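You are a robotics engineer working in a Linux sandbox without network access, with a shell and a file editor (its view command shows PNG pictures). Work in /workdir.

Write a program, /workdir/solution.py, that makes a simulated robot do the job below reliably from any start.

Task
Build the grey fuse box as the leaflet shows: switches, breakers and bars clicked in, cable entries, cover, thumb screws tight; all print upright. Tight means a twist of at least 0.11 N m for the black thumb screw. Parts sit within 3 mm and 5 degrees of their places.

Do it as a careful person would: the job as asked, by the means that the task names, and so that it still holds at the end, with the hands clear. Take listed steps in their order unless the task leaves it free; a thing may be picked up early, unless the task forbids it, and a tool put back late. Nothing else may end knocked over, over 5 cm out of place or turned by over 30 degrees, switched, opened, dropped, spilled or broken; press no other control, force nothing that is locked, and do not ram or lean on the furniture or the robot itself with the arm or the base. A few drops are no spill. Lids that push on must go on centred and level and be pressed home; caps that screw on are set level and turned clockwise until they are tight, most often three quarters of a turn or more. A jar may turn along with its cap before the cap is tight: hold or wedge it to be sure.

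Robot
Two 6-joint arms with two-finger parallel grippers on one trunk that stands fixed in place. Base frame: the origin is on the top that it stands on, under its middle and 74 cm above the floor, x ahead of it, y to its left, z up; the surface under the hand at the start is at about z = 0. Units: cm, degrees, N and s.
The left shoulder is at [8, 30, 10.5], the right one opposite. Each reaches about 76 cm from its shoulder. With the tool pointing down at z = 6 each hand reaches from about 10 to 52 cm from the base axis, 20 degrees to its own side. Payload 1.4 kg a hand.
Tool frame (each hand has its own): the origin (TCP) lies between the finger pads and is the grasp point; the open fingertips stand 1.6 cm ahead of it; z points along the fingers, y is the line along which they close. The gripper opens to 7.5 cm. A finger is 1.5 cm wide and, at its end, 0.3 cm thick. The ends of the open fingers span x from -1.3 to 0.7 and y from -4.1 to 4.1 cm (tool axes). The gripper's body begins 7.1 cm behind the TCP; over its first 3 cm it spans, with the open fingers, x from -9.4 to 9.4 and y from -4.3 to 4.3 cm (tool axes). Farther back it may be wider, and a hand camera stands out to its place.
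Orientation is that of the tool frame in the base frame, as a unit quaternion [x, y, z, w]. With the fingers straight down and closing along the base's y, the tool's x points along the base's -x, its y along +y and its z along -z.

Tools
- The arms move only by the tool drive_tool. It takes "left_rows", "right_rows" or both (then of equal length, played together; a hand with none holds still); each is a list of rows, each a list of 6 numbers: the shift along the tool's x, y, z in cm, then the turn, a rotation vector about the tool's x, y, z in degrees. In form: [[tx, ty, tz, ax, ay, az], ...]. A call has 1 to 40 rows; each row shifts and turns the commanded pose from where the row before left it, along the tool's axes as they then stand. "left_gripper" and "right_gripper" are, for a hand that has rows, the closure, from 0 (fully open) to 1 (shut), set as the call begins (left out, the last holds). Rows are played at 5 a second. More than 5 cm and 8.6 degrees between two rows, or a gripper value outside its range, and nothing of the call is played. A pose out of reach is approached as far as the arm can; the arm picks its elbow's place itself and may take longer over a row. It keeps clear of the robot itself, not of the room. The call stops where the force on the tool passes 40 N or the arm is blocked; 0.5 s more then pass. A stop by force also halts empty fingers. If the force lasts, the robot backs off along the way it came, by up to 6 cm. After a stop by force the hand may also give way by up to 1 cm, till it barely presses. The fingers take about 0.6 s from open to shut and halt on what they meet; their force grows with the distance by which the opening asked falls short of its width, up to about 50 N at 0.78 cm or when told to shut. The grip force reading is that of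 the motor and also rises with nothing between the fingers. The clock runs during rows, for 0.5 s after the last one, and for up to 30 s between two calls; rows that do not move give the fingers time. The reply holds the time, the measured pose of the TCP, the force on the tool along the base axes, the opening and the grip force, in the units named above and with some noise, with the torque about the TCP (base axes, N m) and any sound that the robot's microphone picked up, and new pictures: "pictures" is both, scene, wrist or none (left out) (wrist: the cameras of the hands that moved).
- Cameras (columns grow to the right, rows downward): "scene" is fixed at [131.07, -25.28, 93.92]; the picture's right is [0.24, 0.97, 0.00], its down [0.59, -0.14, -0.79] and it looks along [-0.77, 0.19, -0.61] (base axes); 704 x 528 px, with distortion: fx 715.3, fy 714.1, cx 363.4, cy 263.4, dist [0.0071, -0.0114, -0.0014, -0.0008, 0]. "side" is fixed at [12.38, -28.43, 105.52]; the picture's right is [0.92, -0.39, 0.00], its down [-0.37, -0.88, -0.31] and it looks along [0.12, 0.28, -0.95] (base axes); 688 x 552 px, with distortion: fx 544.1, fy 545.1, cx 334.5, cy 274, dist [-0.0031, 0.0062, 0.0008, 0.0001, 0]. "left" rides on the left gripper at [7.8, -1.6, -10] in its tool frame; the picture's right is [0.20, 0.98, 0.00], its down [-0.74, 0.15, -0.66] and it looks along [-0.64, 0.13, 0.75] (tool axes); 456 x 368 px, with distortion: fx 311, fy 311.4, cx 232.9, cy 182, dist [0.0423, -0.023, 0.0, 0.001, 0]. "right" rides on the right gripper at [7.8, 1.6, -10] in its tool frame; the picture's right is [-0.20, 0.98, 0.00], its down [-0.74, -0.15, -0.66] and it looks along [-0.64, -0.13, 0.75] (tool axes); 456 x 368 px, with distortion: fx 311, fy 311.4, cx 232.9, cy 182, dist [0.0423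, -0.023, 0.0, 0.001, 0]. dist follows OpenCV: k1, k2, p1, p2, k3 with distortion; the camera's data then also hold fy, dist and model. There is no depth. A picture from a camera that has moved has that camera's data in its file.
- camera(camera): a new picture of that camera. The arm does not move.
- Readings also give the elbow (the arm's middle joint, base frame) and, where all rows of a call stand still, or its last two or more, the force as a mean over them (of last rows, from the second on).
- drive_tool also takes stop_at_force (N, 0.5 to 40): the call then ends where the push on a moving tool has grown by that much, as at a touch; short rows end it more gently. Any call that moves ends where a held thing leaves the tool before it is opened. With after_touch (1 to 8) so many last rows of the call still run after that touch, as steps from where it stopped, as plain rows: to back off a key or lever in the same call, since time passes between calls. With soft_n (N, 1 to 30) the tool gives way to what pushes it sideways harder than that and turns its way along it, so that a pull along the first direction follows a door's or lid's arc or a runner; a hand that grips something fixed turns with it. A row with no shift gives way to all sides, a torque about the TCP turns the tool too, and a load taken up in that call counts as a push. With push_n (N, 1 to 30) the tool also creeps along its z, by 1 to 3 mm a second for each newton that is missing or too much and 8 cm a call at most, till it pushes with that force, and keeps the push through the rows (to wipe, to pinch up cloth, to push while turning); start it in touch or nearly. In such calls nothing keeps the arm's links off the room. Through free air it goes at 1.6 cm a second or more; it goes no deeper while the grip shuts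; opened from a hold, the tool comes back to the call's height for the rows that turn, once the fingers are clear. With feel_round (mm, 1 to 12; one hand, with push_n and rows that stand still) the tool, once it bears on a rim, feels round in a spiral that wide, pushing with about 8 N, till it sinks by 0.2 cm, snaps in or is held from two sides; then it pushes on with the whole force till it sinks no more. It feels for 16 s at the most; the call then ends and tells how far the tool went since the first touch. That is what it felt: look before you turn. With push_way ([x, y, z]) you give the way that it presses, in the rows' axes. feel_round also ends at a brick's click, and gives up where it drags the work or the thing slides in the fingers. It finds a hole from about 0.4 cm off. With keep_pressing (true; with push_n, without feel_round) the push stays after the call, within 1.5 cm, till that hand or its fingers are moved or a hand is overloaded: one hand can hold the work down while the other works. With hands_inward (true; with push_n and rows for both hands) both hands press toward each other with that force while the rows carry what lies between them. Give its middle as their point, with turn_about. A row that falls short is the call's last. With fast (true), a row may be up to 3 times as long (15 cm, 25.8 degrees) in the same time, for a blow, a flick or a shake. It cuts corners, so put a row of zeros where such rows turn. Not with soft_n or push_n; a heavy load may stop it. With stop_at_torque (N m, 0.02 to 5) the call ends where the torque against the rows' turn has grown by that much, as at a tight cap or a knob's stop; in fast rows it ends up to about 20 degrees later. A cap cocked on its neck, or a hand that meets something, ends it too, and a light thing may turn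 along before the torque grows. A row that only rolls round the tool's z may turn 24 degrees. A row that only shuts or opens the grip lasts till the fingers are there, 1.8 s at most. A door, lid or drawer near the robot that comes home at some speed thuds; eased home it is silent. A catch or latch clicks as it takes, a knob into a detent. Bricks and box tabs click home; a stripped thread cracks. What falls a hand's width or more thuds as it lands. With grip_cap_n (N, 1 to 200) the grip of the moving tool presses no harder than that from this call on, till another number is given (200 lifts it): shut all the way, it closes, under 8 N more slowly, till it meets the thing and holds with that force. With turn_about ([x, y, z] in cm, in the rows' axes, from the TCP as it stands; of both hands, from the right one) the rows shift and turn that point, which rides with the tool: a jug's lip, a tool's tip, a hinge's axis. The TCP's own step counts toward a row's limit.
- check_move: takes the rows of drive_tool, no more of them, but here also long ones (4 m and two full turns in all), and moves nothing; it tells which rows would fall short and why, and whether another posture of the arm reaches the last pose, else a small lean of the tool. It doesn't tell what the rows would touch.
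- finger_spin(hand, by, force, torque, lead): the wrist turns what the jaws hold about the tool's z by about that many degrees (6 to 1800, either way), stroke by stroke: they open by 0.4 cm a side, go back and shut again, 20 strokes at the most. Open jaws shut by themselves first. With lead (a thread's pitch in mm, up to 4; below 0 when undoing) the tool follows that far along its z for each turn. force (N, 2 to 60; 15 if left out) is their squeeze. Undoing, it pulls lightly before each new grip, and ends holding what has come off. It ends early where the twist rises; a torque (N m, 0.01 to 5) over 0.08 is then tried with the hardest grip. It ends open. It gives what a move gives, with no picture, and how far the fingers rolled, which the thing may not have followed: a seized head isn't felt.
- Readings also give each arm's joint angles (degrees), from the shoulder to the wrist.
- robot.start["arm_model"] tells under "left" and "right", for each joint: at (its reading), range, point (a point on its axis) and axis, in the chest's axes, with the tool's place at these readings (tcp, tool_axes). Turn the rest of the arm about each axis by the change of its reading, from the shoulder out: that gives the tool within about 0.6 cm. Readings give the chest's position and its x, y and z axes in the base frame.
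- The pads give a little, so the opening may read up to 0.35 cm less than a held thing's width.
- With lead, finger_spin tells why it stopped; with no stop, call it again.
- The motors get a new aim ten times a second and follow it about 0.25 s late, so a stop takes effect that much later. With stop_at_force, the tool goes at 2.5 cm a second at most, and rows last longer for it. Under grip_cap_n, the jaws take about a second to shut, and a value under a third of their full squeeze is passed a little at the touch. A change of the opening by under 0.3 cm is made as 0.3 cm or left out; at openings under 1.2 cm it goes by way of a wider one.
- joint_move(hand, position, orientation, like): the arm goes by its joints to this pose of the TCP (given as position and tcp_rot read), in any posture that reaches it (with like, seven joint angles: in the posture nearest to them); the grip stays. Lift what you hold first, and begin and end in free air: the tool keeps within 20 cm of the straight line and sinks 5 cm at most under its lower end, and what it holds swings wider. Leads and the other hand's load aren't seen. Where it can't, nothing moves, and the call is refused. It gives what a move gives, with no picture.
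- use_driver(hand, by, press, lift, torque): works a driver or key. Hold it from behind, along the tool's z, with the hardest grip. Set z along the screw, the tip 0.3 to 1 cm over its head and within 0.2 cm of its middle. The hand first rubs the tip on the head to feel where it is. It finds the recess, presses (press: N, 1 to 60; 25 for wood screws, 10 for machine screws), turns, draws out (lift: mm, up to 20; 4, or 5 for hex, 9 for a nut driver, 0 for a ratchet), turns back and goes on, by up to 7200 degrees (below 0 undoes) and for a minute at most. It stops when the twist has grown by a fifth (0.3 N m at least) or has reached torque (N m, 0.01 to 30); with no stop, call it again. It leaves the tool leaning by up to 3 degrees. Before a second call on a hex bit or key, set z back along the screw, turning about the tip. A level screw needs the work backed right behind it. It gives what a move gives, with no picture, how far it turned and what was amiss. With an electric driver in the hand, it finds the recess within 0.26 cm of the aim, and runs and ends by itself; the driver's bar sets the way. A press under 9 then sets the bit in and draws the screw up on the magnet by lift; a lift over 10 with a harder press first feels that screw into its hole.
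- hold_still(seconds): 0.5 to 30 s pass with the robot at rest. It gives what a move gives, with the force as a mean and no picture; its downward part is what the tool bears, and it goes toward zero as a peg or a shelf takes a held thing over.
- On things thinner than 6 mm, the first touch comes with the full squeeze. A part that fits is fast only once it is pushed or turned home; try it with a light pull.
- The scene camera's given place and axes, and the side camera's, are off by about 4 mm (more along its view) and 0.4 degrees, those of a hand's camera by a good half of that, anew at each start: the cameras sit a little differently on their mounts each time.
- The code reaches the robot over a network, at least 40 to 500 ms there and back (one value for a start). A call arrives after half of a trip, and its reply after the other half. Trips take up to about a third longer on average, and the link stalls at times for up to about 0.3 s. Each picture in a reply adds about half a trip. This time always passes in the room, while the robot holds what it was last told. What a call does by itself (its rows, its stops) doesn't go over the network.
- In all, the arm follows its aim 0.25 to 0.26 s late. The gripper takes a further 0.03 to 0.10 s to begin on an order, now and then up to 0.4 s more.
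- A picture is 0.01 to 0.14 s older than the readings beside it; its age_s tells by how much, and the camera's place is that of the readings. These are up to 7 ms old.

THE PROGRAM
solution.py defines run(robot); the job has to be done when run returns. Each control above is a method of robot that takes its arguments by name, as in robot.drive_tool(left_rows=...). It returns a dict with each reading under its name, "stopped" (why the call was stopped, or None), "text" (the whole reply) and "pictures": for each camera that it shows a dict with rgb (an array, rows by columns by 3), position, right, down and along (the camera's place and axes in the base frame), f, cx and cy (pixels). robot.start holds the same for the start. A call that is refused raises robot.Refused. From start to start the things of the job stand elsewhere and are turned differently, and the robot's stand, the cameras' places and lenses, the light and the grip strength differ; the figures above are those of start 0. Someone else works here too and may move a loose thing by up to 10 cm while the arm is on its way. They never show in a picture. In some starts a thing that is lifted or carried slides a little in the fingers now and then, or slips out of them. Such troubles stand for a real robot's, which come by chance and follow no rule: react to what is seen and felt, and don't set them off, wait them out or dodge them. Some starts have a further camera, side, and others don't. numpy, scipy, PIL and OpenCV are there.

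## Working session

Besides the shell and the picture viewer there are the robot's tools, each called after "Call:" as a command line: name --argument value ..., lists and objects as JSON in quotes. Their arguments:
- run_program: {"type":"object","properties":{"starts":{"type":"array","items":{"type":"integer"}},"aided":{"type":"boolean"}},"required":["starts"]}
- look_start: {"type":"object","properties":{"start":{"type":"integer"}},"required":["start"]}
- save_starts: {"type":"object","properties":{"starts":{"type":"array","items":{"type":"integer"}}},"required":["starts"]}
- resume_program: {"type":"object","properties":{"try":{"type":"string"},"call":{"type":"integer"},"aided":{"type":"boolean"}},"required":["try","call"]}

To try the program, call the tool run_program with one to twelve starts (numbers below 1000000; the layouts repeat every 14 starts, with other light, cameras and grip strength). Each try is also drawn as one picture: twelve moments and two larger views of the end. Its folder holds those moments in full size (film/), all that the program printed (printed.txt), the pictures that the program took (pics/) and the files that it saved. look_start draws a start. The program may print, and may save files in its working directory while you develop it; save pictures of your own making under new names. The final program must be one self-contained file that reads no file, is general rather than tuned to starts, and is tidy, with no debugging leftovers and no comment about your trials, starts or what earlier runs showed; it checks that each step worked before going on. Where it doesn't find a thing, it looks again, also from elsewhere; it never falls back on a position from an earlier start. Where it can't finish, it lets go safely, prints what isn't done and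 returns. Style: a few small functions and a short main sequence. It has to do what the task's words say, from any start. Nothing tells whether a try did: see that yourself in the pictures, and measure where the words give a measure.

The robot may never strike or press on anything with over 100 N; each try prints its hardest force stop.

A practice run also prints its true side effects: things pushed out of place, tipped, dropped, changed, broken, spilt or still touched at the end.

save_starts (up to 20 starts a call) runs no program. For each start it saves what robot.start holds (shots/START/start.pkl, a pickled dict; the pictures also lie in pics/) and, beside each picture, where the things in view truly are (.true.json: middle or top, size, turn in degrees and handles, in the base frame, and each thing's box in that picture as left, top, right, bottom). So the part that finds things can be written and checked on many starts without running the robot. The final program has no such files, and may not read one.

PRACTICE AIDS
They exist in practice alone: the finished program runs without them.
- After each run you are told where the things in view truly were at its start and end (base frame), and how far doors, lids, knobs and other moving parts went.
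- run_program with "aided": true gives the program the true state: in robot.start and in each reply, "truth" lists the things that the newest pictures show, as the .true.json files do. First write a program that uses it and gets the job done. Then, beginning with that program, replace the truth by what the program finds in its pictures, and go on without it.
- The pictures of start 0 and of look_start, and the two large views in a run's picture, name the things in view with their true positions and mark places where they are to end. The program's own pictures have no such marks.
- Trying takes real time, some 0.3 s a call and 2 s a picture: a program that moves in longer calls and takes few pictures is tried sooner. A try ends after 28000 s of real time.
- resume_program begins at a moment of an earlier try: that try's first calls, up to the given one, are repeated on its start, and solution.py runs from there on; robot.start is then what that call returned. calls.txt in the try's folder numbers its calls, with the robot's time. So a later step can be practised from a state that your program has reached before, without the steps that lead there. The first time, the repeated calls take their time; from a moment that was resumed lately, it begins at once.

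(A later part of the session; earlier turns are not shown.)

View /workdir/v/scene0.png

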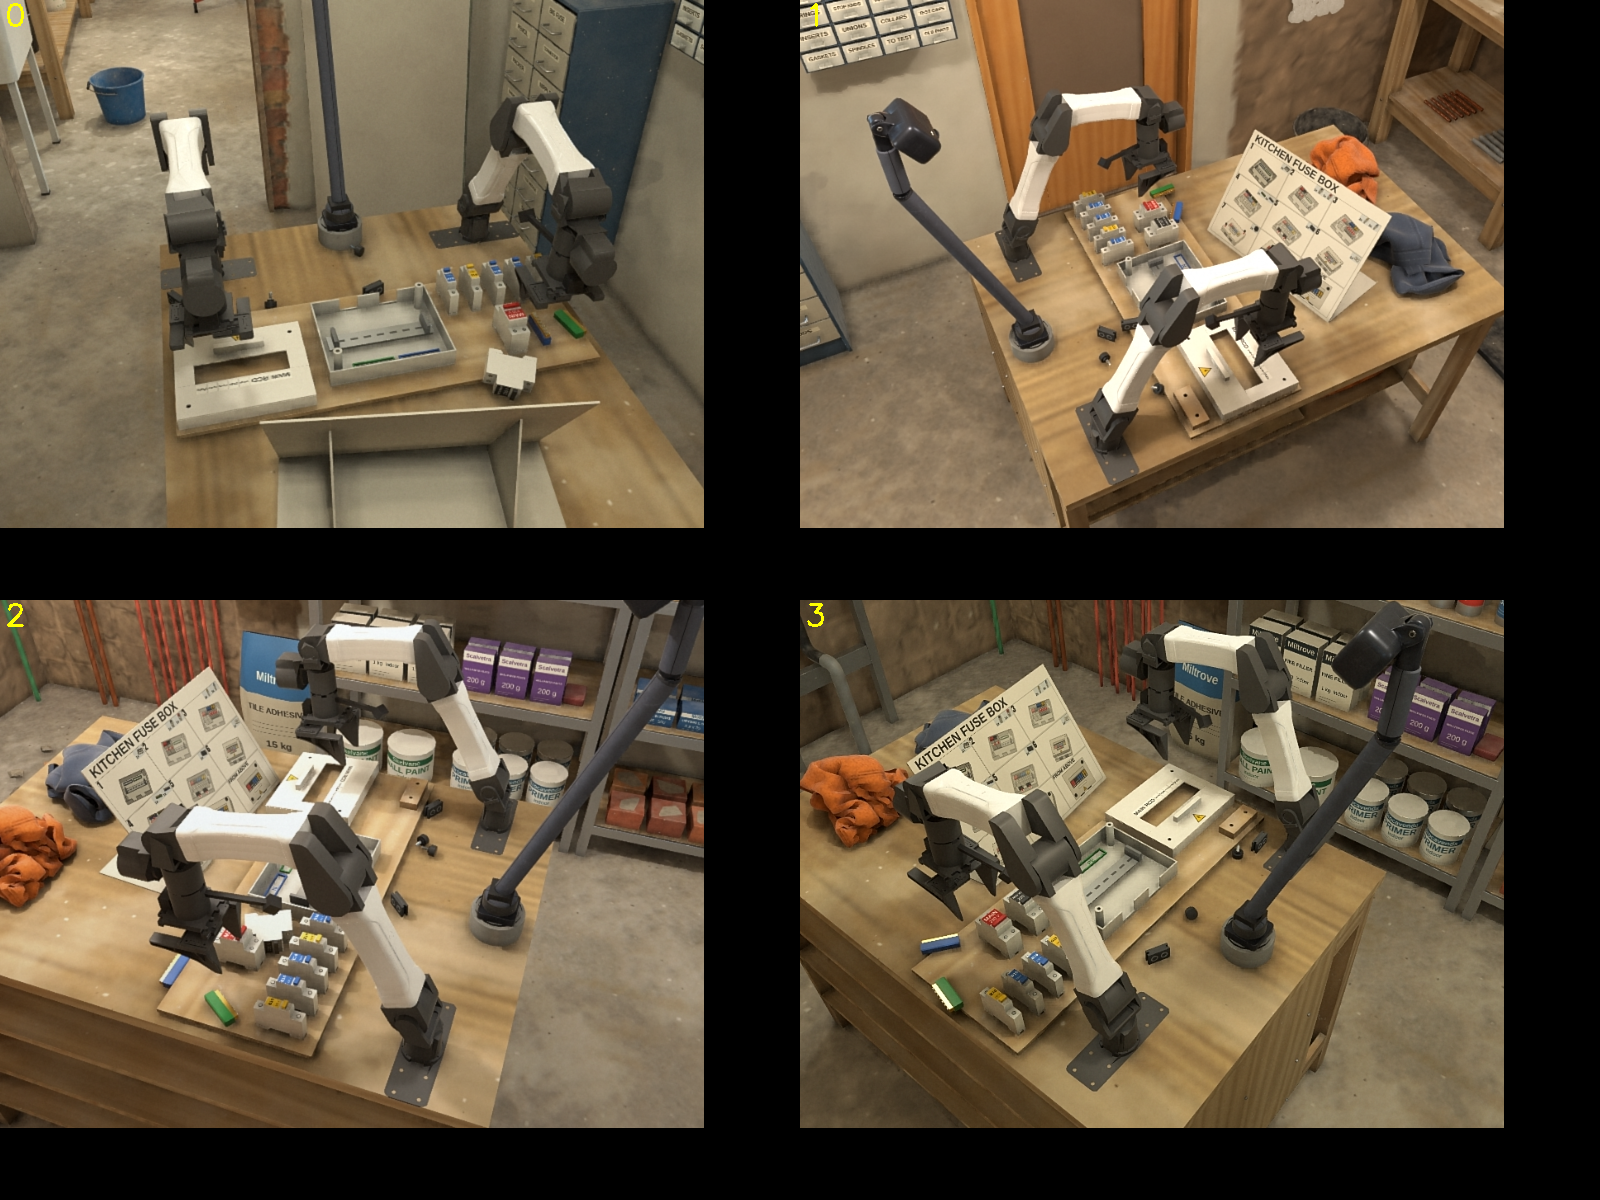

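View /workdir/v/side0.png

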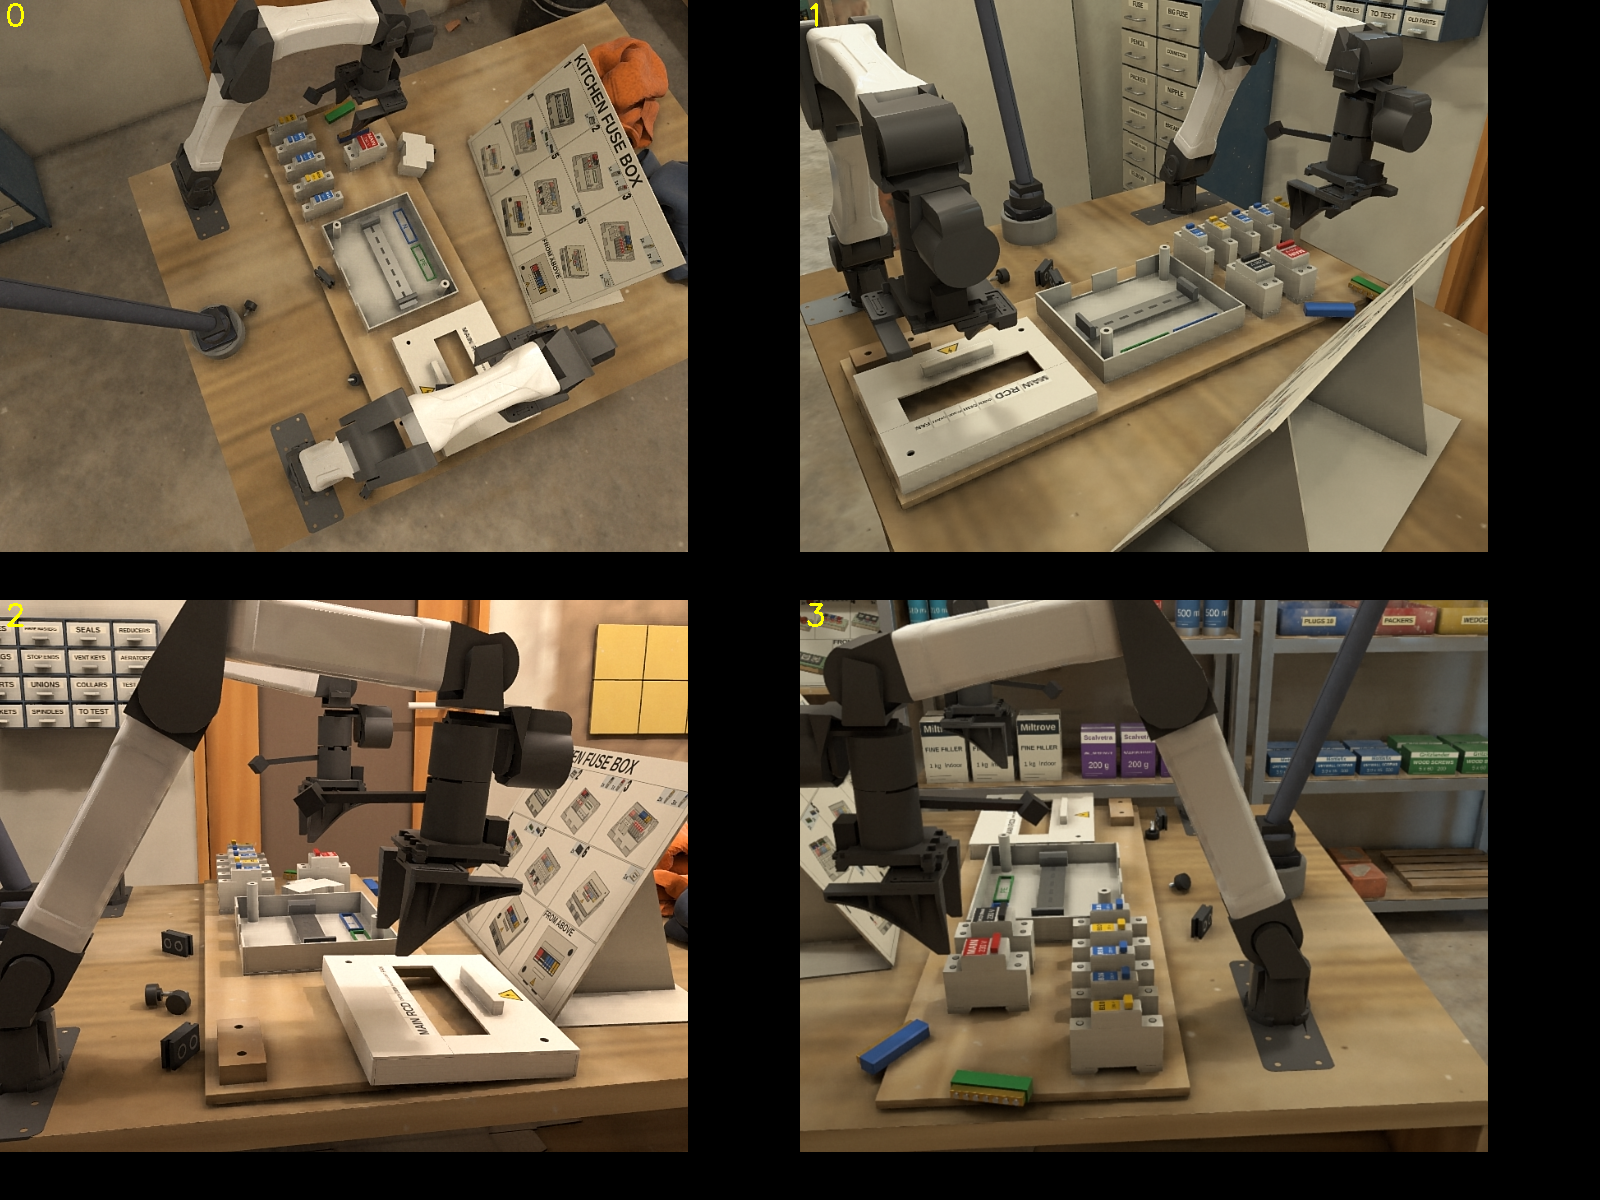

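```bash
cd /workdir; python3 -c "
import cv2,numpy as np
for cam in ['scene','side']:
    ims=[]
    for s in range(4,14):
        im=cv2.imread(f'shots/{s}/pics/000_{cam}.png')
        c=cv2.resize(im,(480,372),interpolation=cv2.INTER_AREA)
        cv2.putText(c,str(s),(5,25),0,1,(0,255,255),2)
        ims.append(c)
    ims+= [ims[0]*0]*2
    cv2.imwrite(f'v/{cam}_all.png',np.vstack([np.hstack(ims[i:i+4]) for i in (0,4,8)]))
import json
for s in range(14):
    for cam in ['scene','side']:
        j=json.load(open(f'shots/{s}/pics/000_{cam}.json')); print(s,cam,j['position'],j['f'],end=' | ')
    j=json.load(open(f'shots/{s}/pics/000_left.json')); print(j['position'],j['f'],j['cx'],j['cy'],j['dist'])
"
```

```text
0 scene [131.07, -25.28, 93.92] 715.3 | 0 side [12.38, -28.43, 105.52] 544.1 | [32.02, 28.15, 20.79] 311.0 232.9 182.0 [0.0423, -0.023, 0.0, 0.001, 0]
1 scene [-16.01, -101.51, 138.22] 715.3 | 1 side [100.21, -43.21, 53.48] 647.8 | [31.94, 28.16, 22.02] 311.0 232.9 182.0 [0.0423, -0.023, 0.0, 0.001, 0]
2 scene [-5.53, 94.25, 100.93] 715.3 | 2 side [23.21, -93.99, 32.65] 746.7 | [31.92, 28.14, 21.5] 311.0 232.9 182.0 [0.0423, -0.023, 0.0, 0.001, 0]
3 scene [-40.36, 76.32, 106.61] 715.3 | 3 side [24.8, 94.9, 46.35] 736.9 | [31.92, 28.17, 22.03] 311.0 232.9 182.0 [0.0423, -0.023, 0.0, 0.001, 0]
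4 scene [-44.14, -70.26, 152.53] 715.3 | 4 side [28.95, 91.17, 37.84] 597.9 | [31.89, 28.18, 22.74] 311.0 232.9 182.0 [0.0423, -0.023, 0.0, 0.001, 0]
5 scene [-91.07, -129.51, 146.91] 715.3 | 5 side [28.17, 93.2, 33.71] 611.3 | [31.98, 28.16, 21.89] 311.0 232.9 182.0 [0.0423, -0.023, 0.0, 0.001, 0]
6 scene [12.36, 70.02, 82.89] 673.6 | 6 side [-21.49, -74.74, 55.09] 611.7 | [32.0, 28.16, 21.13] 311.0 232.9 182.0 [0.0423, -0.023, 0.0, 0.001, 0]
7 scene [87.71, -11.09, 85.57] 631.4 | 7 side [0.24, -17.03, 104.56] 553.8 | [32.03, 28.14, 21.24] 311.0 232.9 182.0 [0.0423, -0.023, 0.0, 0.001, 0]
8 scene [8.18, -87.71, 119.05] 715.3 | 8 side [-16.58, 78.48, 42.89] 746.7 | [31.94, 28.16, 22.04] 311.0 232.9 182.0 [0.0423, -0.023, 0.0, 0.001, 0]
9 scene [107.24, -114.82, 100.63] 715.3 | 9 side [13.82, -3.8, 109.1] 570.2 | [32.01, 28.14, 21.92] 311.0 232.9 182.0 [0.0423, -0.023, 0.0, 0.001, 0]
10 scene [-28.24, -44.51, 122.49] 715.3 | 10 side [21.71, 91.91, 32.89] 610.4 | [31.87, 28.15, 22.33] 311.0 232.9 182.0 [0.0423, -0.023, 0.0, 0.001, 0]
11 scene [-26.86, -59.91, 116.91] 715.3 | 11 side [33.21, 86.38, 49.01] 611.5 | [31.73, 28.13, 22.19] 311.0 232.9 182.0 [0.0423, -0.023, 0.0, 0.001, 0]
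12 scene [4.0, -50.26, 90.99] 703.9 | 12 side [40.55, 89.42, 39.69] 673.5 | [31.93, 28.15, 21.65] 311.0 232.9 182.0 [0.0423, -0.023, 0.0, 0.001, 0]
13 scene [4.62, -53.64, 86.15] 644.4 | 13 side [-62.69, -79.43, 57.45] 746.7 | [32.04, 28.16, 21.95] 311.0 232.9 182.0 [0.0423, -0.023, 0.0, 0.001, 0]
```

View /workdir/v/scene_all.png

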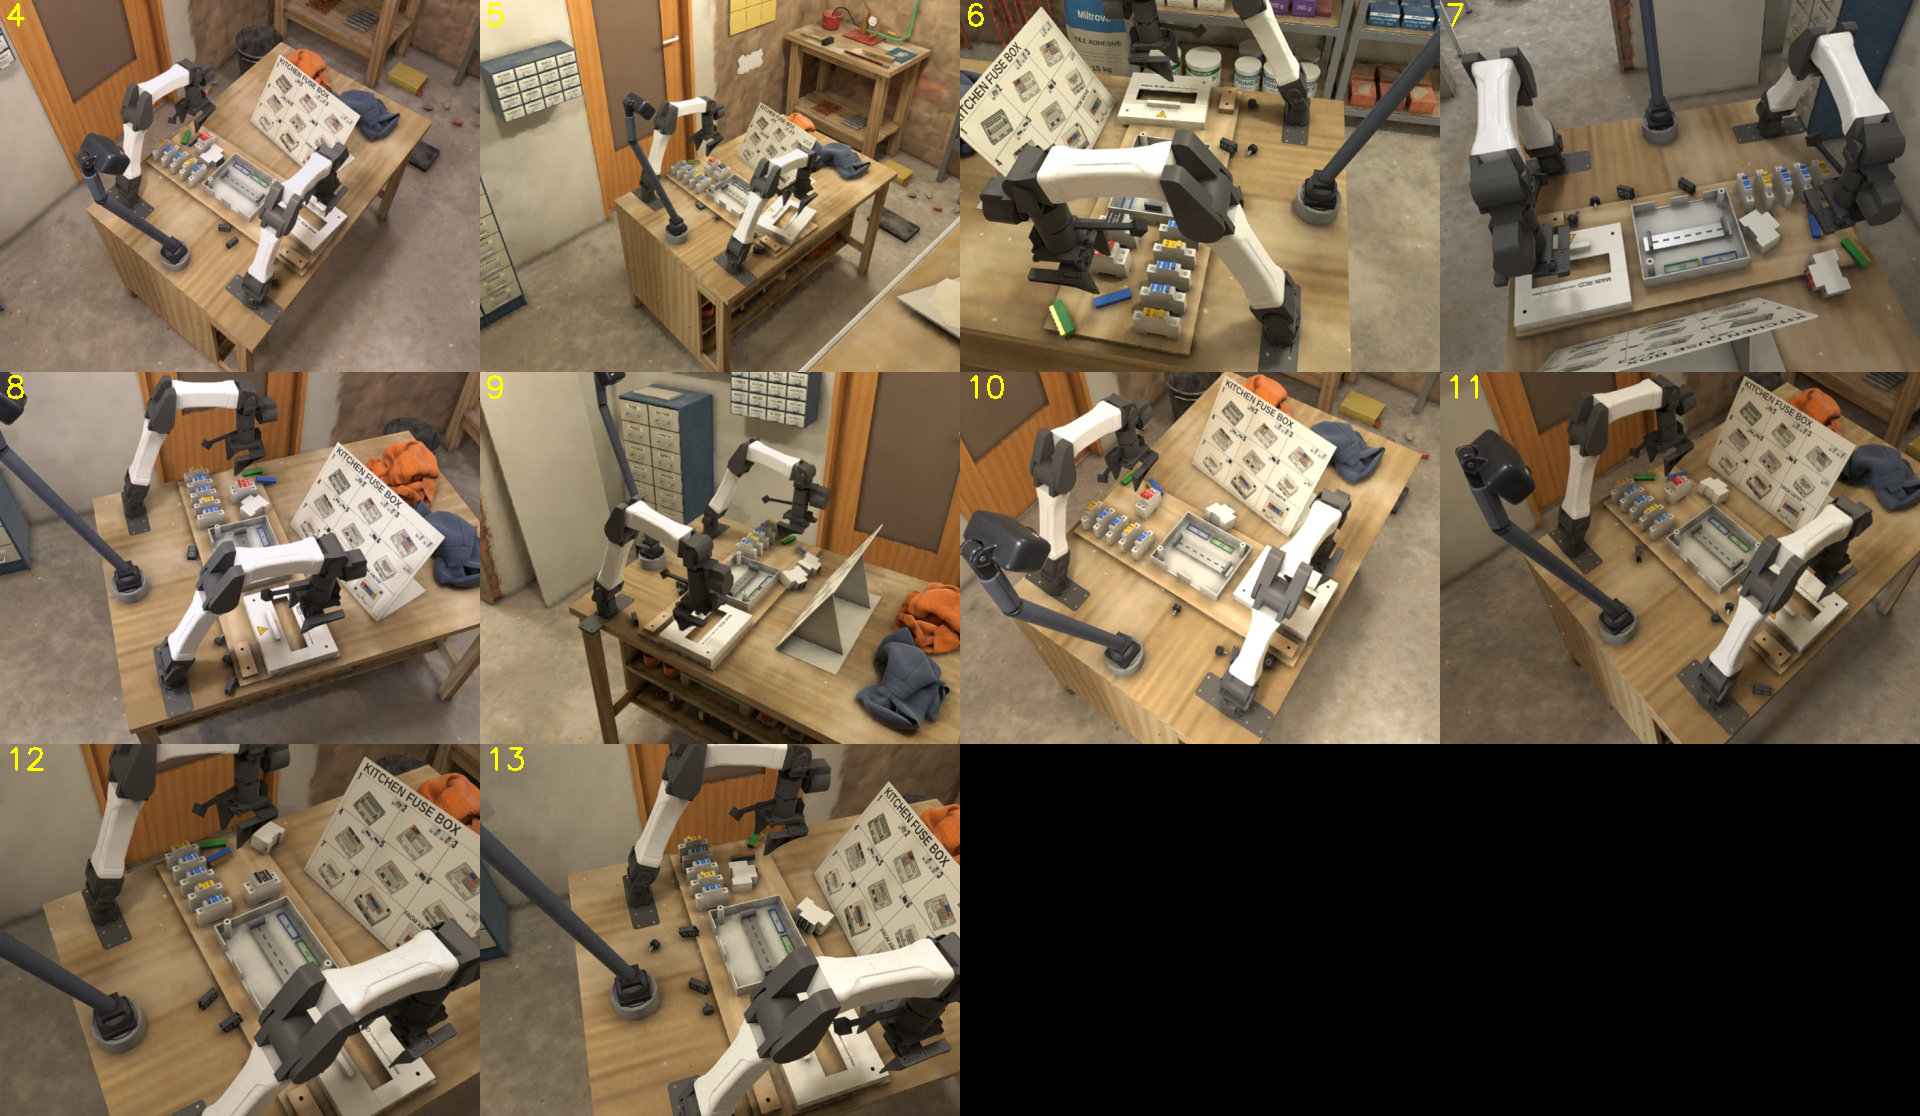

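```bash
mkdir -p /workdir/dev; cd /workdir; cat > dev/kin.py <<'EOF'
import numpy as np
from scipy.spatial.transform import Rotation as Rot

def rotv(v, deg=True):
    return Rot.from_rotvec(np.asarray(v, float), degrees=deg).as_matrix()
def logr(R):
    return Rot.from_matrix(R).as_rotvec(degrees=True)
def pose(R=None, p=(0,0,0)):
    T=np.eye(4)
    if R is not None: T[:3,:3]=R
    T[:3,3]=p
    return T
def inv(T):
    return pose(T[:3,:3].T, -T[:3,:3].T@T[:3,3])
def Rx(a): return rotv([a,0,0])
def Ry(a): return rotv([0,a,0])
def Rz(a): return rotv([0,0,a])
DOWN=np.diag([-1.,1,-1])
class Kin:
    def __init__(s, m, chest=(0,0,10.5)):
        k=[0,1,3,4,5,6]
        s.at=np.array(m['at'])[k]; s.rng=np.array(m['range'])[k]
        s.pt=np.array(m['point'])[k]+chest; s.ax=np.array(m['axis'])[k]
        s.ax/=np.linalg.norm(s.ax,axis=1)[:,None]
        s.T0=pose(Rot.from_matrix(np.array(m['tool_axes']).T).as_matrix(), np.array(m['tcp'])+chest)
    def fk(s,q,full=False):
        T=np.eye(4); P=[];A=[]
        for i in range(6):
            P.append(T[:3,:3]@s.pt[i]+T[:3,3]); A.append(T[:3,:3]@s.ax[i])
            R=rotv(s.ax[i]*(q[i]-s.at[i]))
            T=T@pose(R,s.pt[i]-R@s.pt[i])
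        T=T@s.T0
        return (T,np.array(P),np.array(A)) if full else T
    def ik(s,T,q0=None,it=40):
        q=np.array(s.at if q0 is None else q0,float)
        for _ in range(it):
            C,P,A=s.fk(q,True)
            e=np.r_[T[:3,3]-C[:3,3], np.radians(logr(T[:3,:3]@C[:3,:3].T))*20]
            if np.linalg.norm(e)<0.01: break
            J=np.vstack([np.cross(A,C[:3,3]-P).T, A.T*20])
            d=np.degrees(np.linalg.solve(J.T@J+0.5*np.eye(6),J.T@e))
            d*=min(1,25/max(abs(d).max(),1e-9))
            q=np.clip(q+d,s.rng[:,0],s.rng[:,1])
        return q,np.linalg.norm(e)
EOF
cat > dev/reach.py <<'EOF'
import pickle,sys
sys.path.insert(0,'/workdir/dev')
from kin import *
s=pickle.load(open('/workdir/shots/0/start.pkl','rb'))
K=Kin(s['arm_model']['left'])
np.set_printoptions(precision=1,suppress=True,linewidth=200)
print(K.T0)
for pitch in (-45,-30,-15,0,15,30,45,60,90):
  print('pitch outward',pitch)
  for z in (2,6,10,15,20,25,30):
    row=''
    for r in range(8,70,2):
        T=pose(Ry(-pitch)@DOWN,[6+r,30,z])
        q,e=K.ik(T)
        row+='#' if e<0.1 else '.'
    print('  z',z,row, '(r 8..68)')
EOF
python3 dev/reach.py
```

```text
[[-1.  -0.  -0.  39.8]
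 [-0.   1.  -0.  29.6]
 [ 0.  -0.  -1.  10.5]
 [ 0.   0.   0.   1. ]]
pitch outward -45
  z 2 #######........................ (r 8..68)
  z 6 ####........................... (r 8..68)
  z 10 ............................... (r 8..68)
  z 15 ............................... (r 8..68)
  z 20 ............................... (r 8..68)
  z 25 ............................... (r 8..68)
  z 30 ............................... (r 8..68)
pitch outward -30
  z 2 ###########.................... (r 8..68)
  z 6 #########...................... (r 8..68)
  z 10 ####........................... (r 8..68)
  z 15 ............................... (r 8..68)
  z 20 ............................... (r 8..68)
  z 25 ............................... (r 8..68)
  z 30 ............................... (r 8..68)
pitch outward -15
  z 2 ################............... (r 8..68)
  z 6 ##############................. (r 8..68)
  z 10 ###########.................... (r 8..68)
  z 15 ............................... (r 8..68)
  z 20 ............................... (r 8..68)
  z 25 ............................... (r 8..68)
  z 30 ............................... (r 8..68)
pitch outward 0
  z 2 ####################........... (r 8..68)
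  z 6 ###################............ (r 8..68)
  z 10 #################.............. (r 8..68)
  z 15 .#############................. (r 8..68)
  z 20 ............................... (r 8..68)
  z 25 ............................... (r 8..68)
  z 30 ............................... (r 8..68)
pitch outward 15
  z 2 #######################........ (r 8..68)
  z 6 ######################......... (r 8..68)
  z 10 #####################.......... (r 8..68)
  z 15 ####################........... (r 8..68)
  z 20 ...##############.............. (r 8..68)
  z 25 ............................... (r 8..68)
  z 30 ............................... (r 8..68)
pitch outward 30
  z 2 ##########################..... (r 8..68)
  z 6 ##########################..... (r 8..68)
  z 10 #########################...... (r 8..68)
  z 15 ########################....... (r 8..68)
  z 20 ######################......... (r 8..68)
  z 25 ...################............ (r 8..68)
  z 30 ........######................. (r 8..68)
pitch outward 45
  z 2 ...###########################. (r 8..68)
  z 6 .############################.. (r 8..68)
  z 10 ############################... (r 8..68)
  z 15 ###########################.... (r 8..68)
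  z 20 ##########################..... (r 8..68)
  z 25 ########################....... (r 8..68)
  z 30 ..###################.......... (r 8..68)
pitch outward 60
  z 2 .........###################### (r 8..68)
  z 6 .....########################## (r 8..68)
  z 10 ....########################### (r 8..68)
  z 15 ..############################# (r 8..68)
  z 20 #############################.. (r 8..68)
  z 25 ############################... (r 8..68)
  z 30 ##########################..... (r 8..68)
pitch outward 90
  z 2 .....................########## (r 8..68)
  z 6 ..................############# (r 8..68)
  z 10 .............################## (r 8..68)
  z 15 ........####################### (r 8..68)
  z 20 .......######################## (r 8..68)
  z 25 .....########################## (r 8..68)
  z 30 .############################## (r 8..68)
```

```bash
cd /workdir; cat > dev/mv.py <<'EOF'
import numpy as np, pickle
from kin import *
from scipy.spatial.transform import Rotation as Rot, Slerp
np.set_printoptions(precision=2,suppress=True,linewidth=200)
class Arm:
    def __init__(s,robot,side):
        s.robot=robot; s.side=side; s.kin=Kin(robot.start['arm_model'][side]) if 'arm_model' in robot.start else None
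        s.take(robot.start); s.cmd=s.T.copy()
    def take(s,r):
        s.r=r
        s.T=pose(Rot.from_quat(r[s.side+'_tcp_rot']).as_matrix(), r[s.side+'_position'])
        s.q=np.array(r[s.side+'_joint angles'])[[0,1,3,4,5,6]]
    def rows(s,T,step=4.5,ang=8):
        A=s.cmd; d=T[:3,3]-A[:3,3]; w=logr(A[:3,:3].T@T[:3,:3])
        n=int(max(1,np.ceil(np.linalg.norm(d)/step),np.ceil(np.linalg.norm(w)/ang)))
        out=[];P=A
        for i in range(1,n+1):
            N=pose(A[:3,:3]@rotv(w*i/n),A[:3,3]+d*i/n)
            D=inv(P)@N; out.append([*map(float,D[:3,3]),*map(float,logr(D[:3,:3]))]); P=N
        return out
    def go(s,T,step=4.0,ang=8,still=1,grip=None,**kw):
        rows=s.rows(T,step,ang)+[[0.]*6]*still
        if grip is not None: kw[s.side+'_gripper']=grip
        r=s.robot.drive_tool(**{s.side+'_rows':rows},**kw)
        s.take(r); s.cmd=T.copy()
        print(s.side,'cmd',T[:3,3],'err',s.T[:3,3]-T[:3,3],logr(s.T[:3,:3]@T[:3,:3].T),'q',s.q,'F',r[s.side+'_ft_force'],'w',r[s.side+'_gripper_width'],'t',r['time_s'],r['stopped'])
        return r
def tool(p,yaw=0,pitch=0,roll=0):
    return pose(Rz(yaw)@Ry(-pitch)@Rx(roll)@DOWN,p)
EOF
cat > solution.py <<'EOF'
import sys,os,pickle
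sys.path.insert(0,'/workdir/dev')
def run(robot):
    print(os.getcwd(), os.listdir('.'), os.path.exists('/workdir/dev'), sys.version, os.cpu_count())
    print([a for a in dir(robot) if not a.startswith('_')])
    from mv import Arm,tool,np
    L=Arm(robot,'left');R=Arm(robot,'right')
    r=L.go(tool([36,30,16],0,15),pictures='wrist')
    print(r['text']); print(r.keys())
    R.go(tool([36,-30,18],0,20),pictures='wrist')
    R.go(tool([44,-22,22],15,40),pictures='wrist')
    R.go(tool([46,-18,16],15,40),pictures='wrist')
    R.go(tool([50,-12,22],15,40),pictures='wrist')
    R.go(tool([46,-10,15],15,40),pictures='wrist')
    R.go(tool([50,0,22],15,40),pictures='wrist')
    R.go(tool([46,0,15],15,40),pictures='wrist')
    R.go(tool([30,-5,15],30,10),pictures='wrist')
    R.go(tool([25,-30,18],0,20),pictures='wrist')
EOF
```

```text
(no output)
```

Call:
run_program --starts '[0]' --aided true

```text
start 0: the program ran to its end; ended at 16 s after 10 calls; force stops 0; side effects: none; picture: runs/002_start0/film.png
truly, at the start (base frame, cm): black cable entry middle [23.1, 1.9, 2.6], turned -69.0 degrees; black cable entry middle [15.4, -36.7, 1.4], turned -146.0 degrees; white fuse box cover middle [39.5, -26.0, 3.3], turned -90.0 degrees; red main switch middle [41.5, 23.6, 5.0], turned -90.0 degrees; black trip switch middle [51.7, 19.1, 2.6], turned 0.0 degrees; blue circuit breaker middle [28.5, 15.6, 5.0], turned -90.0 degrees; blue circuit breaker middle [28.5, 25.2, 5.0], turned -90.0 degrees; blue circuit breaker middle [28.5, 30.0, 5.0], turned -90.0 degrees; yellow circuit breaker middle [28.5, 20.4, 5.0], turned -90.0 degrees; yellow circuit breaker middle [28.5, 34.8, 5.0], turned -90.0 degrees; blue neutral bar middle [41.5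, 29.6, 2.5], turned 0.0 degrees; green earth bar middle [41.0, 36.2, 1.9], turned -169.0 degrees; black thumb screw middle [6.9, 2.1, 1.3], turned 126.0 degrees; black thumb screw middle [20.3, -18.5, 1.9], turned -6.0 degrees; grey fuse box middle [36.0, 0.0, 4.2], turned -90.0 degrees; fuse box kit board middle [36.0, 0.0, 1.5], turned -90.0 degrees
truly, at the end (base frame, cm): black cable entry middle [23.1, 1.9, 2.6], turned -69.0 degrees; black cable entry middle [15.4, -36.7, 1.4], turned -146.0 degrees; white fuse box cover middle [39.5, -26.0, 3.3], turned -90.0 degrees; red main switch middle [41.5, 23.6, 5.0], turned -90.0 degrees; black trip switch middle [51.7, 19.1, 2.6], turned 0.0 degrees; blue circuit breaker middle [28.5, 15.6, 5.0], turned -90.0 degrees; blue circuit breaker middle [28.5, 25.2, 5.0], turned -90.0 degrees; blue circuit breaker middle [28.5, 30.0, 5.0], turned -90.0 degrees; yellow circuit breaker middle [28.5, 20.4, 5.0], turned -90.0 degrees; yellow circuit breaker middle [28.5, 34.8, 5.0], turned -90.0 degrees; blue neutral bar middle [41.5, 29.6, 2.5], turned 0.0 degrees; green earth bar middle [41.0, 36.2, 1.9], turned -169.0 degrees; black thumb screw middle [6.9, 2.1, 1.3], turned 126.0 degrees; black thumb screw middle [20.3, -18.5, 1.9], turned -6.0 degrees; grey fuse box middle [36.0, 0.0, 4.2], turned -90.0 degrees; fuse box kit board middle [36.0, 0.0, 1.5], turned -90.0 degrees
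7, -0.7, 3.3] w 7.5 t 1.3 None
time_s: 1.3
left_position: [35.73, 29.94, 16.01]
left_tcp_rot: [0.001, 0.992, 0.0, 0.126]
left_ft_force: [2.7, -0.7, 3.3]
left_torque: [-0.01, 0.05, 0.01]
left_gripper_width: 7.5
left_finger_force: 0.1
left_joint angles: [0.1, 2.1, 0.0, 93.7, 69.7, 90.1, 0.1]
left_elbow: [8.99, 29.99, 36.89]
right_position: [39.93, -29.68, 12.73]
right_tcp_rot: [-0.001, 1.0, 0.002, -0.01]
right_ft_force: [-0.1, 0.6, 0.3]
right_torque: [-0.01, -0.02, 0.04]
right_gripper_width: 7.5
right_finger_force: 0.0
right_joint angles: [0.4, 26.3, 0.0, 71.8, 83.0, 89.8, 0.3]
right_elbow: [19.69, -29.87, 34.21]
left joints allow a turn about the tool's z of: [120.0, -120.0]
chest position: [-0.0, -0.0, 10.5]
chest axes: [[1.0, 0.0, 0.0], [0.0, 1.0, 0.0], [0.0, 0.0, 1.0]]
dict_keys(['stopped', 'text', 'time_s', 'left_position', 'left_tcp_rot', 'left_ft_force', 'left_torque', 'left_gripper_width', 'left_finger_force', 'left_joint angles', 'left_elbow', 'right_position', 'right_tcp_rot', 'right_ft_force', 'right_torque', 'right_gripper_width', 'right_finger_force', 'right_joint angles', 'right_elbow', "left joints allow a turn about the tool's z of", 'chest position', 'chest axes', 'truth', 'pictures'])
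right cmd [ 36. -30.  18.] err [ 0.01  0.04 -0.02] [ 0.   -0.17  0.  ] q [ 0.1 -1.8 93.8 67.9 90.   0. ] F [2.2, 0.2, 1.9] w 7.5 t 2.9 None
right cmd [ 44. -22.  22.] err [-0.25 -0.16 -0.17] [-0.02  0.17 -0.57] q [11.1  0.3 89.3 50.7 87.8 -2.6] F [-1.1, -0.1, -1.9] w 7.5 t 4.5 None
right cmd [ 46. -18.  16.] err [0.04 0.06 0.11] [ 0.2  -0.21 -0.02] q [17.1  5.3 97.3 37.2 91.2  1.6] F [1.6, -0.4, 2.1] w 7.5 t 5.8 None
right cmd [ 50. -12.  22.] err [-0.01 -0.08  0.11] [ 0.25 -0.09  0.13] q [23.4 21.3 63.4 55.4 95.2  6.4] F [-4.8, -1.7, -3.8] w 7.5 t 7.3 None
right cmd [ 46. -10.  15.] err [ 0.36 -0.19 -0.36] [-0.01  0.24  0.06] q [28.2 13.  91.3 36.5 98.3 10.2] F [3.5, 0.9, 2.0] w 7.5 t 8.8 None
right cmd [50.  0. 22.] err [-0.04 -0.02 -0.45] [-0.44 -0.03 -0.  ] q [ 37.4  47.   21.7  73.8 104.4  17.3] F [-3.0, -1.5, -1.9] w 7.5 t 10.6 None
right cmd [46.  0. 15.] err [ 0.02  0.04 -0.95] [-0.61  0.89  0.12] q [ 40.4  27.3  72.4  44.2 105.8  19.9] F [1.9, 1.0, 0.5] w 7.5 t 12.0 None
right cmd [30. -5. 15.] err [ 0.45  0.27 -0.08] [ 0.11 -0.53 -0.35] q [45.5 18.  77.1 74.8 93.1 15.5] F [3.0, 3.1, 0.9] w 7.5 t 13.9 None
right cmd [ 25. -30.  18.] err [ 0.37 -0.27 -0.14] [-0.5  -0.62 -0.44] q [ -0.5 -24.8 111.4  72.7  90.4  -0.2] F [1.5, 1.1, 1.2] w 7.5 t 16.2 None
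```

```bash
cd /workdir; ls -R runs/002_start0 | head -80; head -5 runs/002_start0/printed.txt; cat runs/002_start0/calls.txt; cat > dev/mont.py <<'EOF'
import sys,cv2,numpy as np,os
def mont(files,out,cols=3,scale=1.0):
    ims=[]
    for f in files:
        im=cv2.imread(f) if isinstance(f,str) else f
        if scale!=1: im=cv2.resize(im,None,fx=scale,fy=scale,interpolation=cv2.INTER_CUBIC if scale>1 else cv2.INTER_AREA)
        else: im=im.copy()
        if isinstance(f,str): cv2.putText(im,os.path.basename(f)[:-4],(3,14),0,0.5,(0,255,255),1)
        ims.append(im)
    h=max(i.shape[0] for i in ims);w=max(i.shape[1] for i in ims)
    rows=(len(ims)+cols-1)//cols
    M=np.zeros((rows*h,min(cols,len(ims))*w,3),np.uint8)
    for k,i in enumerate(ims): M[k//cols*h:k//cols*h+i.shape[0],k%cols*w:k%cols*w+i.shape[1]]=i
    cv2.imwrite(out,M)
if __name__=='__main__':
    mont(sys.argv[3:],'/workdir/v/m.png',int(sys.argv[1]),float(sys.argv[2]))
EOF
python3 dev/mont.py 4 1 runs/002_start0/pics/00[1-9]*.png runs/002_start0/pics/01*.png
```

```text
runs/002_start0:
calls.txt
film
film.png
pics
printed.txt
solution.py

runs/002_start0/film:
00_0s.png
01_0s.png
02_6s.png
03_6s.png
04_6s.png
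05_6s.png
06_12s.png
07_12s.png
08_12s.png
09_12s.png
10_16s.png
11_16s.png

runs/002_start0/pics:
000_left.json
000_left.png
000_right.json
000_right.png
000_scene.json
000_scene.png
000_side.json
000_side.png
001_left.json
001_left.png
002_right.json
002_right.png
003_right.json
003_right.png
004_right.json
004_right.png
006_right.json
006_right.png
007_right.json
007_right.png
008_right.json
008_right.png
009_right.json
009_right.png
011_right.json
011_right.png
012_right.json
012_right.png
/workdir/runs/002_start0 ['.link', 'solution.py', 'printed.txt', 'pics'] True 3.13.15 (main, Aug  5 2026, 12:25:43) [GCC 15.3.0] 2
['Refused', 'start']
left cmd [36. 30. 16.] err [-0.27 -0.06  0.01] [ 0.01  0.52 -0.11] q [ 0.1  2.1 93.7 69.7 90.1  0.1] F [2.7, -0.7, 3.3] w 7.5 t 1.3 None
time_s: 1.3
left_position: [35.73, 29.94, 16.01]
1 1.3 s drive_tool
2 2.9 s drive_tool
3 4.5 s drive_tool
4 5.8 s drive_tool
5 7.3 s drive_tool
6 8.8 s drive_tool
7 10.6 s drive_tool
8 12.0 s drive_tool
9 13.9 s drive_tool
10 16.2 s drive_tool
```

View /workdir/v/m.png

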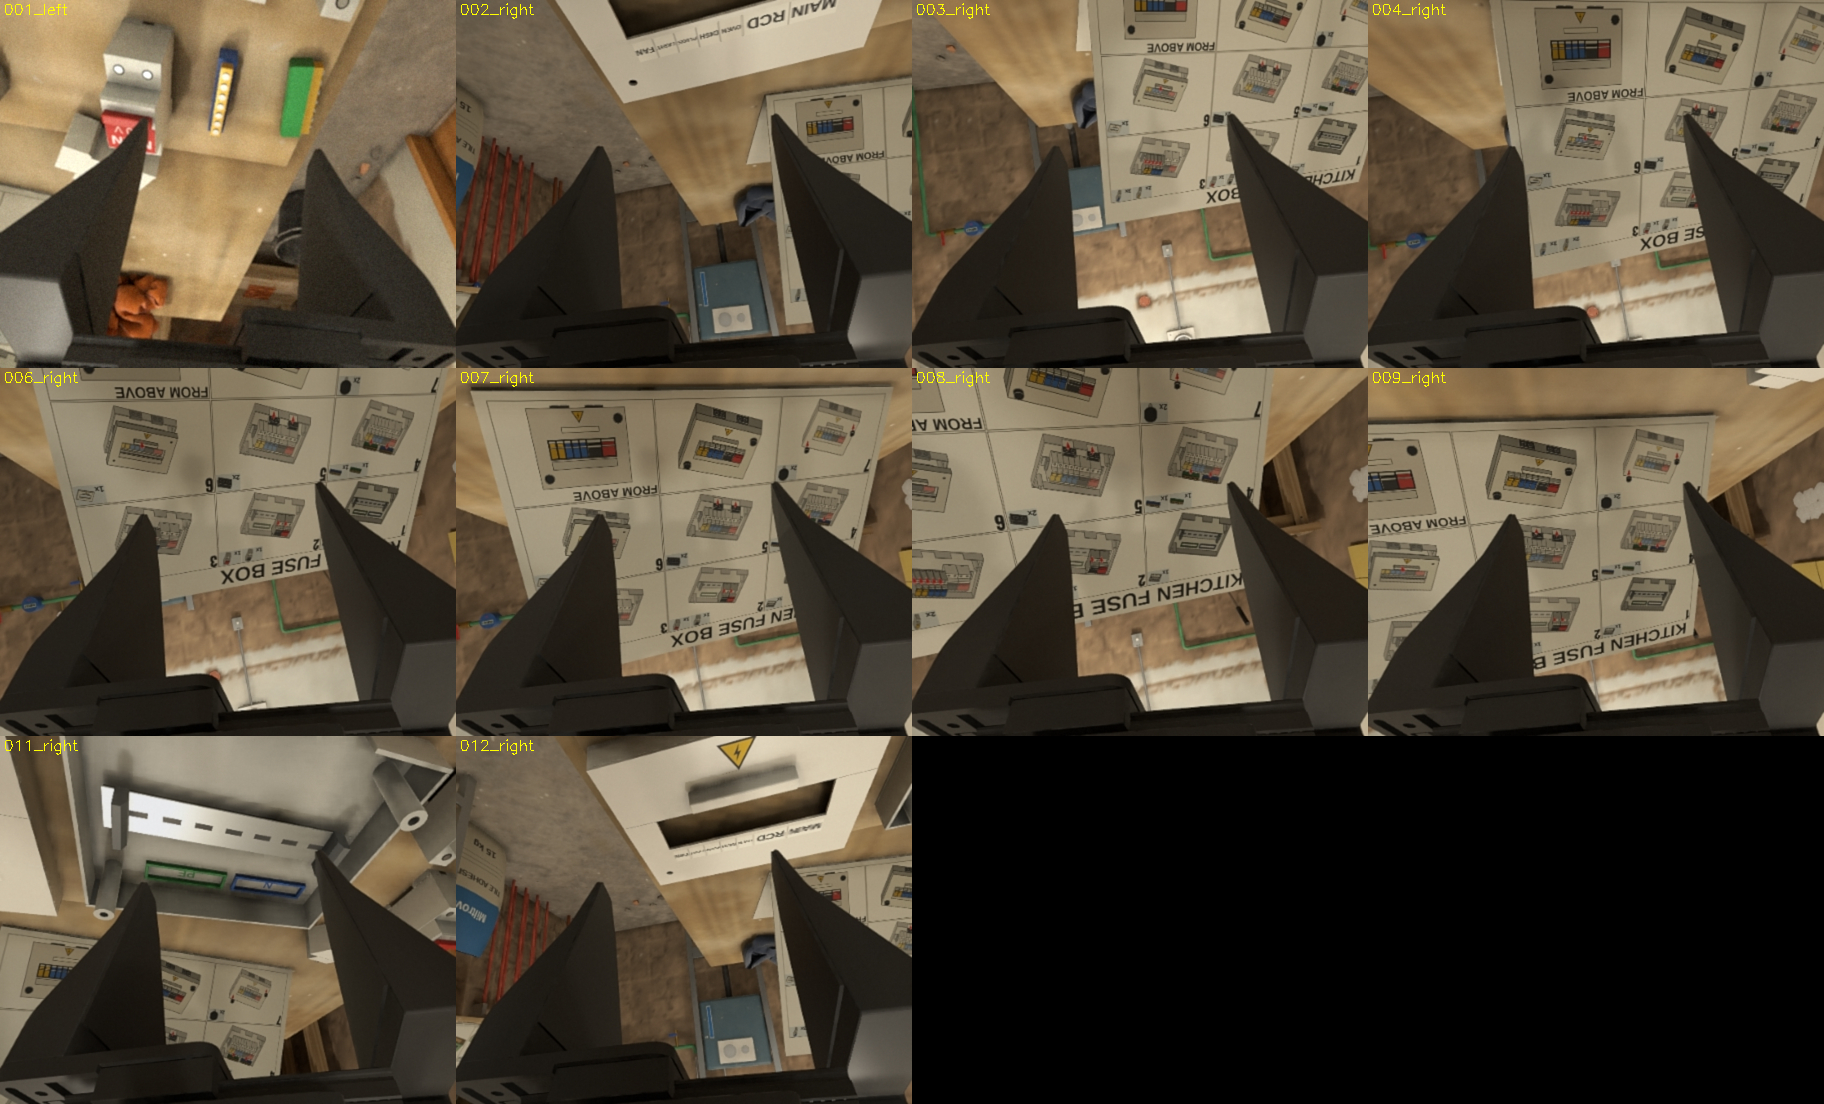

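```bash
cd /workdir; cat > solution.py <<'EOF'
import sys,os,pickle
sys.path.insert(0,'/workdir/dev')
def run(robot):
    from mv import Arm,tool,np
    L=Arm(robot,'left');R=Arm(robot,'right')
    R.go(tool([36,-30,18],0,20))
    # leaflet face: bottom edge near x=54, leaning back
    for z in (27,20,13):
        for y in ((-20,-8,5) if z!=20 else (5,-8,-20)):
            x=50.5+(z-13)*0.48
            R.go(tool([x,y-1,z],15,35),pictures='wrist')
    R.go(tool([36,-30,18],0,20))
EOF
```

```text
(no output)
```

Call:
run_program --starts '[0]'

```text
start 0: the program ran to its end; ended at 17 s after 11 calls; force stops 0; side effects: none; picture: runs/003_start0/film.png
truly, at the start (base frame, cm): black cable entry middle [23.1, 1.9, 2.6], turned -69.0 degrees; black cable entry middle [15.4, -36.7, 1.4], turned -146.0 degrees; white fuse box cover middle [39.5, -26.0, 3.3], turned -90.0 degrees; red main switch middle [41.5, 23.6, 5.0], turned -90.0 degrees; black trip switch middle [51.7, 19.1, 2.6], turned 0.0 degrees; blue circuit breaker middle [28.5, 15.6, 5.0], turned -90.0 degrees; blue circuit breaker middle [28.5, 25.2, 5.0], turned -90.0 degrees; blue circuit breaker middle [28.5, 30.0, 5.0], turned -90.0 degrees; yellow circuit breaker middle [28.5, 20.4, 5.0], turned -90.0 degrees; yellow circuit breaker middle [28.5, 34.8, 5.0], turned -90.0 degrees; blue neutral bar middle [41.5, 29.6, 2.5], turned 0.0 degrees; green earth bar middle [41.0, 36.2, 1.9], turned -169.0 degrees; black thumb screw middle [6.9, 2.1, 1.3], turned 126.0 degrees; black thumb screw middle [20.3, -18.5, 1.9], turned -6.0 degrees; grey fuse box middle [36.0, 0.0, 4.2], turned -90.0 degrees; fuse box kit board middle [36.0, 0.0, 1.5], turned -90.0 degrees
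truly, at the end (base frame, cm): black cable entry middle [23.1, 1.9, 2.6], turned -69.0 degrees; black cable entry middle [15.4, -36.7, 1.4], turned -146.0 degrees; white fuse box cover middle [39.5, -26.0, 3.3], turned -90.0 degrees; red main switch middle [41.5, 23.6, 5.0], turned -90.0 degrees; black trip switch middle [51.7, 19.1, 2.6], turned 0.0 degrees; blue circuit breaker middle [28.5, 15.6, 5.0], turned -90.0 degrees; blue circuit breaker middle [28.5, 25.2, 5.0], turned -90.0 degrees; blue circuit breaker middle [28.5, 30.0, 5.0], turned -90.0 degrees; yellow circuit breaker middle [28.5, 20.4, 5.0], turned -90.0 degrees; yellow circuit breaker middle [28.5, 34.8, 5.0], turned -90.0 degrees; blue neutral bar middle [41.5, 29.6, 2.5], turned 0.0 degrees; green earth bar middle [41.0, 36.2, 1.9], turned -169.0 degrees; black thumb screw middle [6.9, 2.1, 1.3], turned 126.0 degrees; black thumb screw middle [20.3, -18.5, 1.9], turned -6.0 degrees; grey fuse box middle [36.0, 0.0, 4.2], turned -90.0 degrees; fuse box kit board middle [36.0, 0.0, 1.5], turned -90.0 degrees
right cmd [ 36. -30.  18.] err [-0.01  0.03  0.14] [ 0.   -0.15  0.  ] q [ 0.1 -1.8 93.4 68.2 90.1  0. ] F [4.6, 0.6, 3.4] w 7.5 t 1.7 None
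right cmd [ 57.22 -21.    27.  ] err [-4.9  -1.96 -2.38] [-0.54  3.32 -3.59] q [ 8.3 42.1 18.3 88.1 88.3 -2.6] F [-2.3, 0.4, -2.4] w 7.5 t 3.5 None
right cmd [57.22 -9.   27.  ] err [ -4.82 -12.18  -2.28] [-0.24  2.77 -3.17] q [10.5 42.8 17.1 87.8 88.9 -0.9] F [-3.6, -1.1, -1.4] w 7.5 t 4.4 None
right cmd [57.22  4.   27.  ] err [ -4.4  -23.76  -2.73] [ 0.08  2.3  -2.84] q [12.1 44.4 15.4 87.4 89.5  0.4] F [-0.5, -1.2, -1.3] w 7.5 t 5.3 None
right cmd [53.86  4.   20.  ] err [ -4.79 -23.42  -2.13] [-0.31  2.73 -2.94] q [13.9 18.8 73.4 55.4 90.7  1.7] F [7.0, 1.6, 3.5] w 7.5 t 6.7 None
right cmd [53.86 -9.   20.  ] err [ -5.45 -23.82  -2.57] [-0.51  2.85 -3.48] q [ -5.9  15.3  78.8  55.1  80.7 -14.8] F [-0.1, -0.2, -0.7] w 7.5 t 8.4 None
right cmd [ 53.86 -21.    20.  ] err [ -6.32 -23.57  -2.15] [-0.72  2.45 -3.44] q [-23.2  21.4  69.2  61.8  72.2 -30.4] F [-1.8, 1.6, -0.8] w 7.5 t 9.9 None
right cmd [ 50.5 -21.   13. ] err [ -6.72 -23.32  -1.84] [-0.53  2.73 -3.38] q [-25.2  12.6  96.   44.8  71.3 -32.4] F [2.4, -1.5, 1.8] w 7.5 t 11.2 None
right cmd [50.5 -9.  13. ] err [ -6.17 -23.56  -2.09] [-0.25  2.88 -2.8 ] q [ -6.5   5.9 104.9  38.5  79.9 -15.7] F [1.6, 0.3, 0.2] w 7.5 t 12.8 None
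right cmd [50.5  4.  13. ] err [ -5.55 -23.95  -2.08] [-0.43  2.86 -2.98] q [ 14.7   8.9 101.7  37.2  91.2   2.4] F [-1.4, -0.4, -1.5] w 7.5 t 14.5 None
right cmd [ 36. -30.  18.] err [ -6.67 -22.47  -0.79] [-0.46  2.51 -3.34] q [-44.7   6.9  85.7  73.7  78.9 -40.1] F [-2.5, 1.7, -1.7] w 7.5 t 17.4 None
```

```bash
cd /workdir; python3 -c "
import sys,glob,cv2
sys.path.insert(0,'dev')
from mont import mont
fs=sorted(f for f in glob.glob('runs/003_start0/pics/*right.png') if '/000' not in f)
mont([cv2.imread(f)[:260][::-1,::-1] for f in fs],'v/m.png',3,1.45)
"
```

```text
(no output)
```

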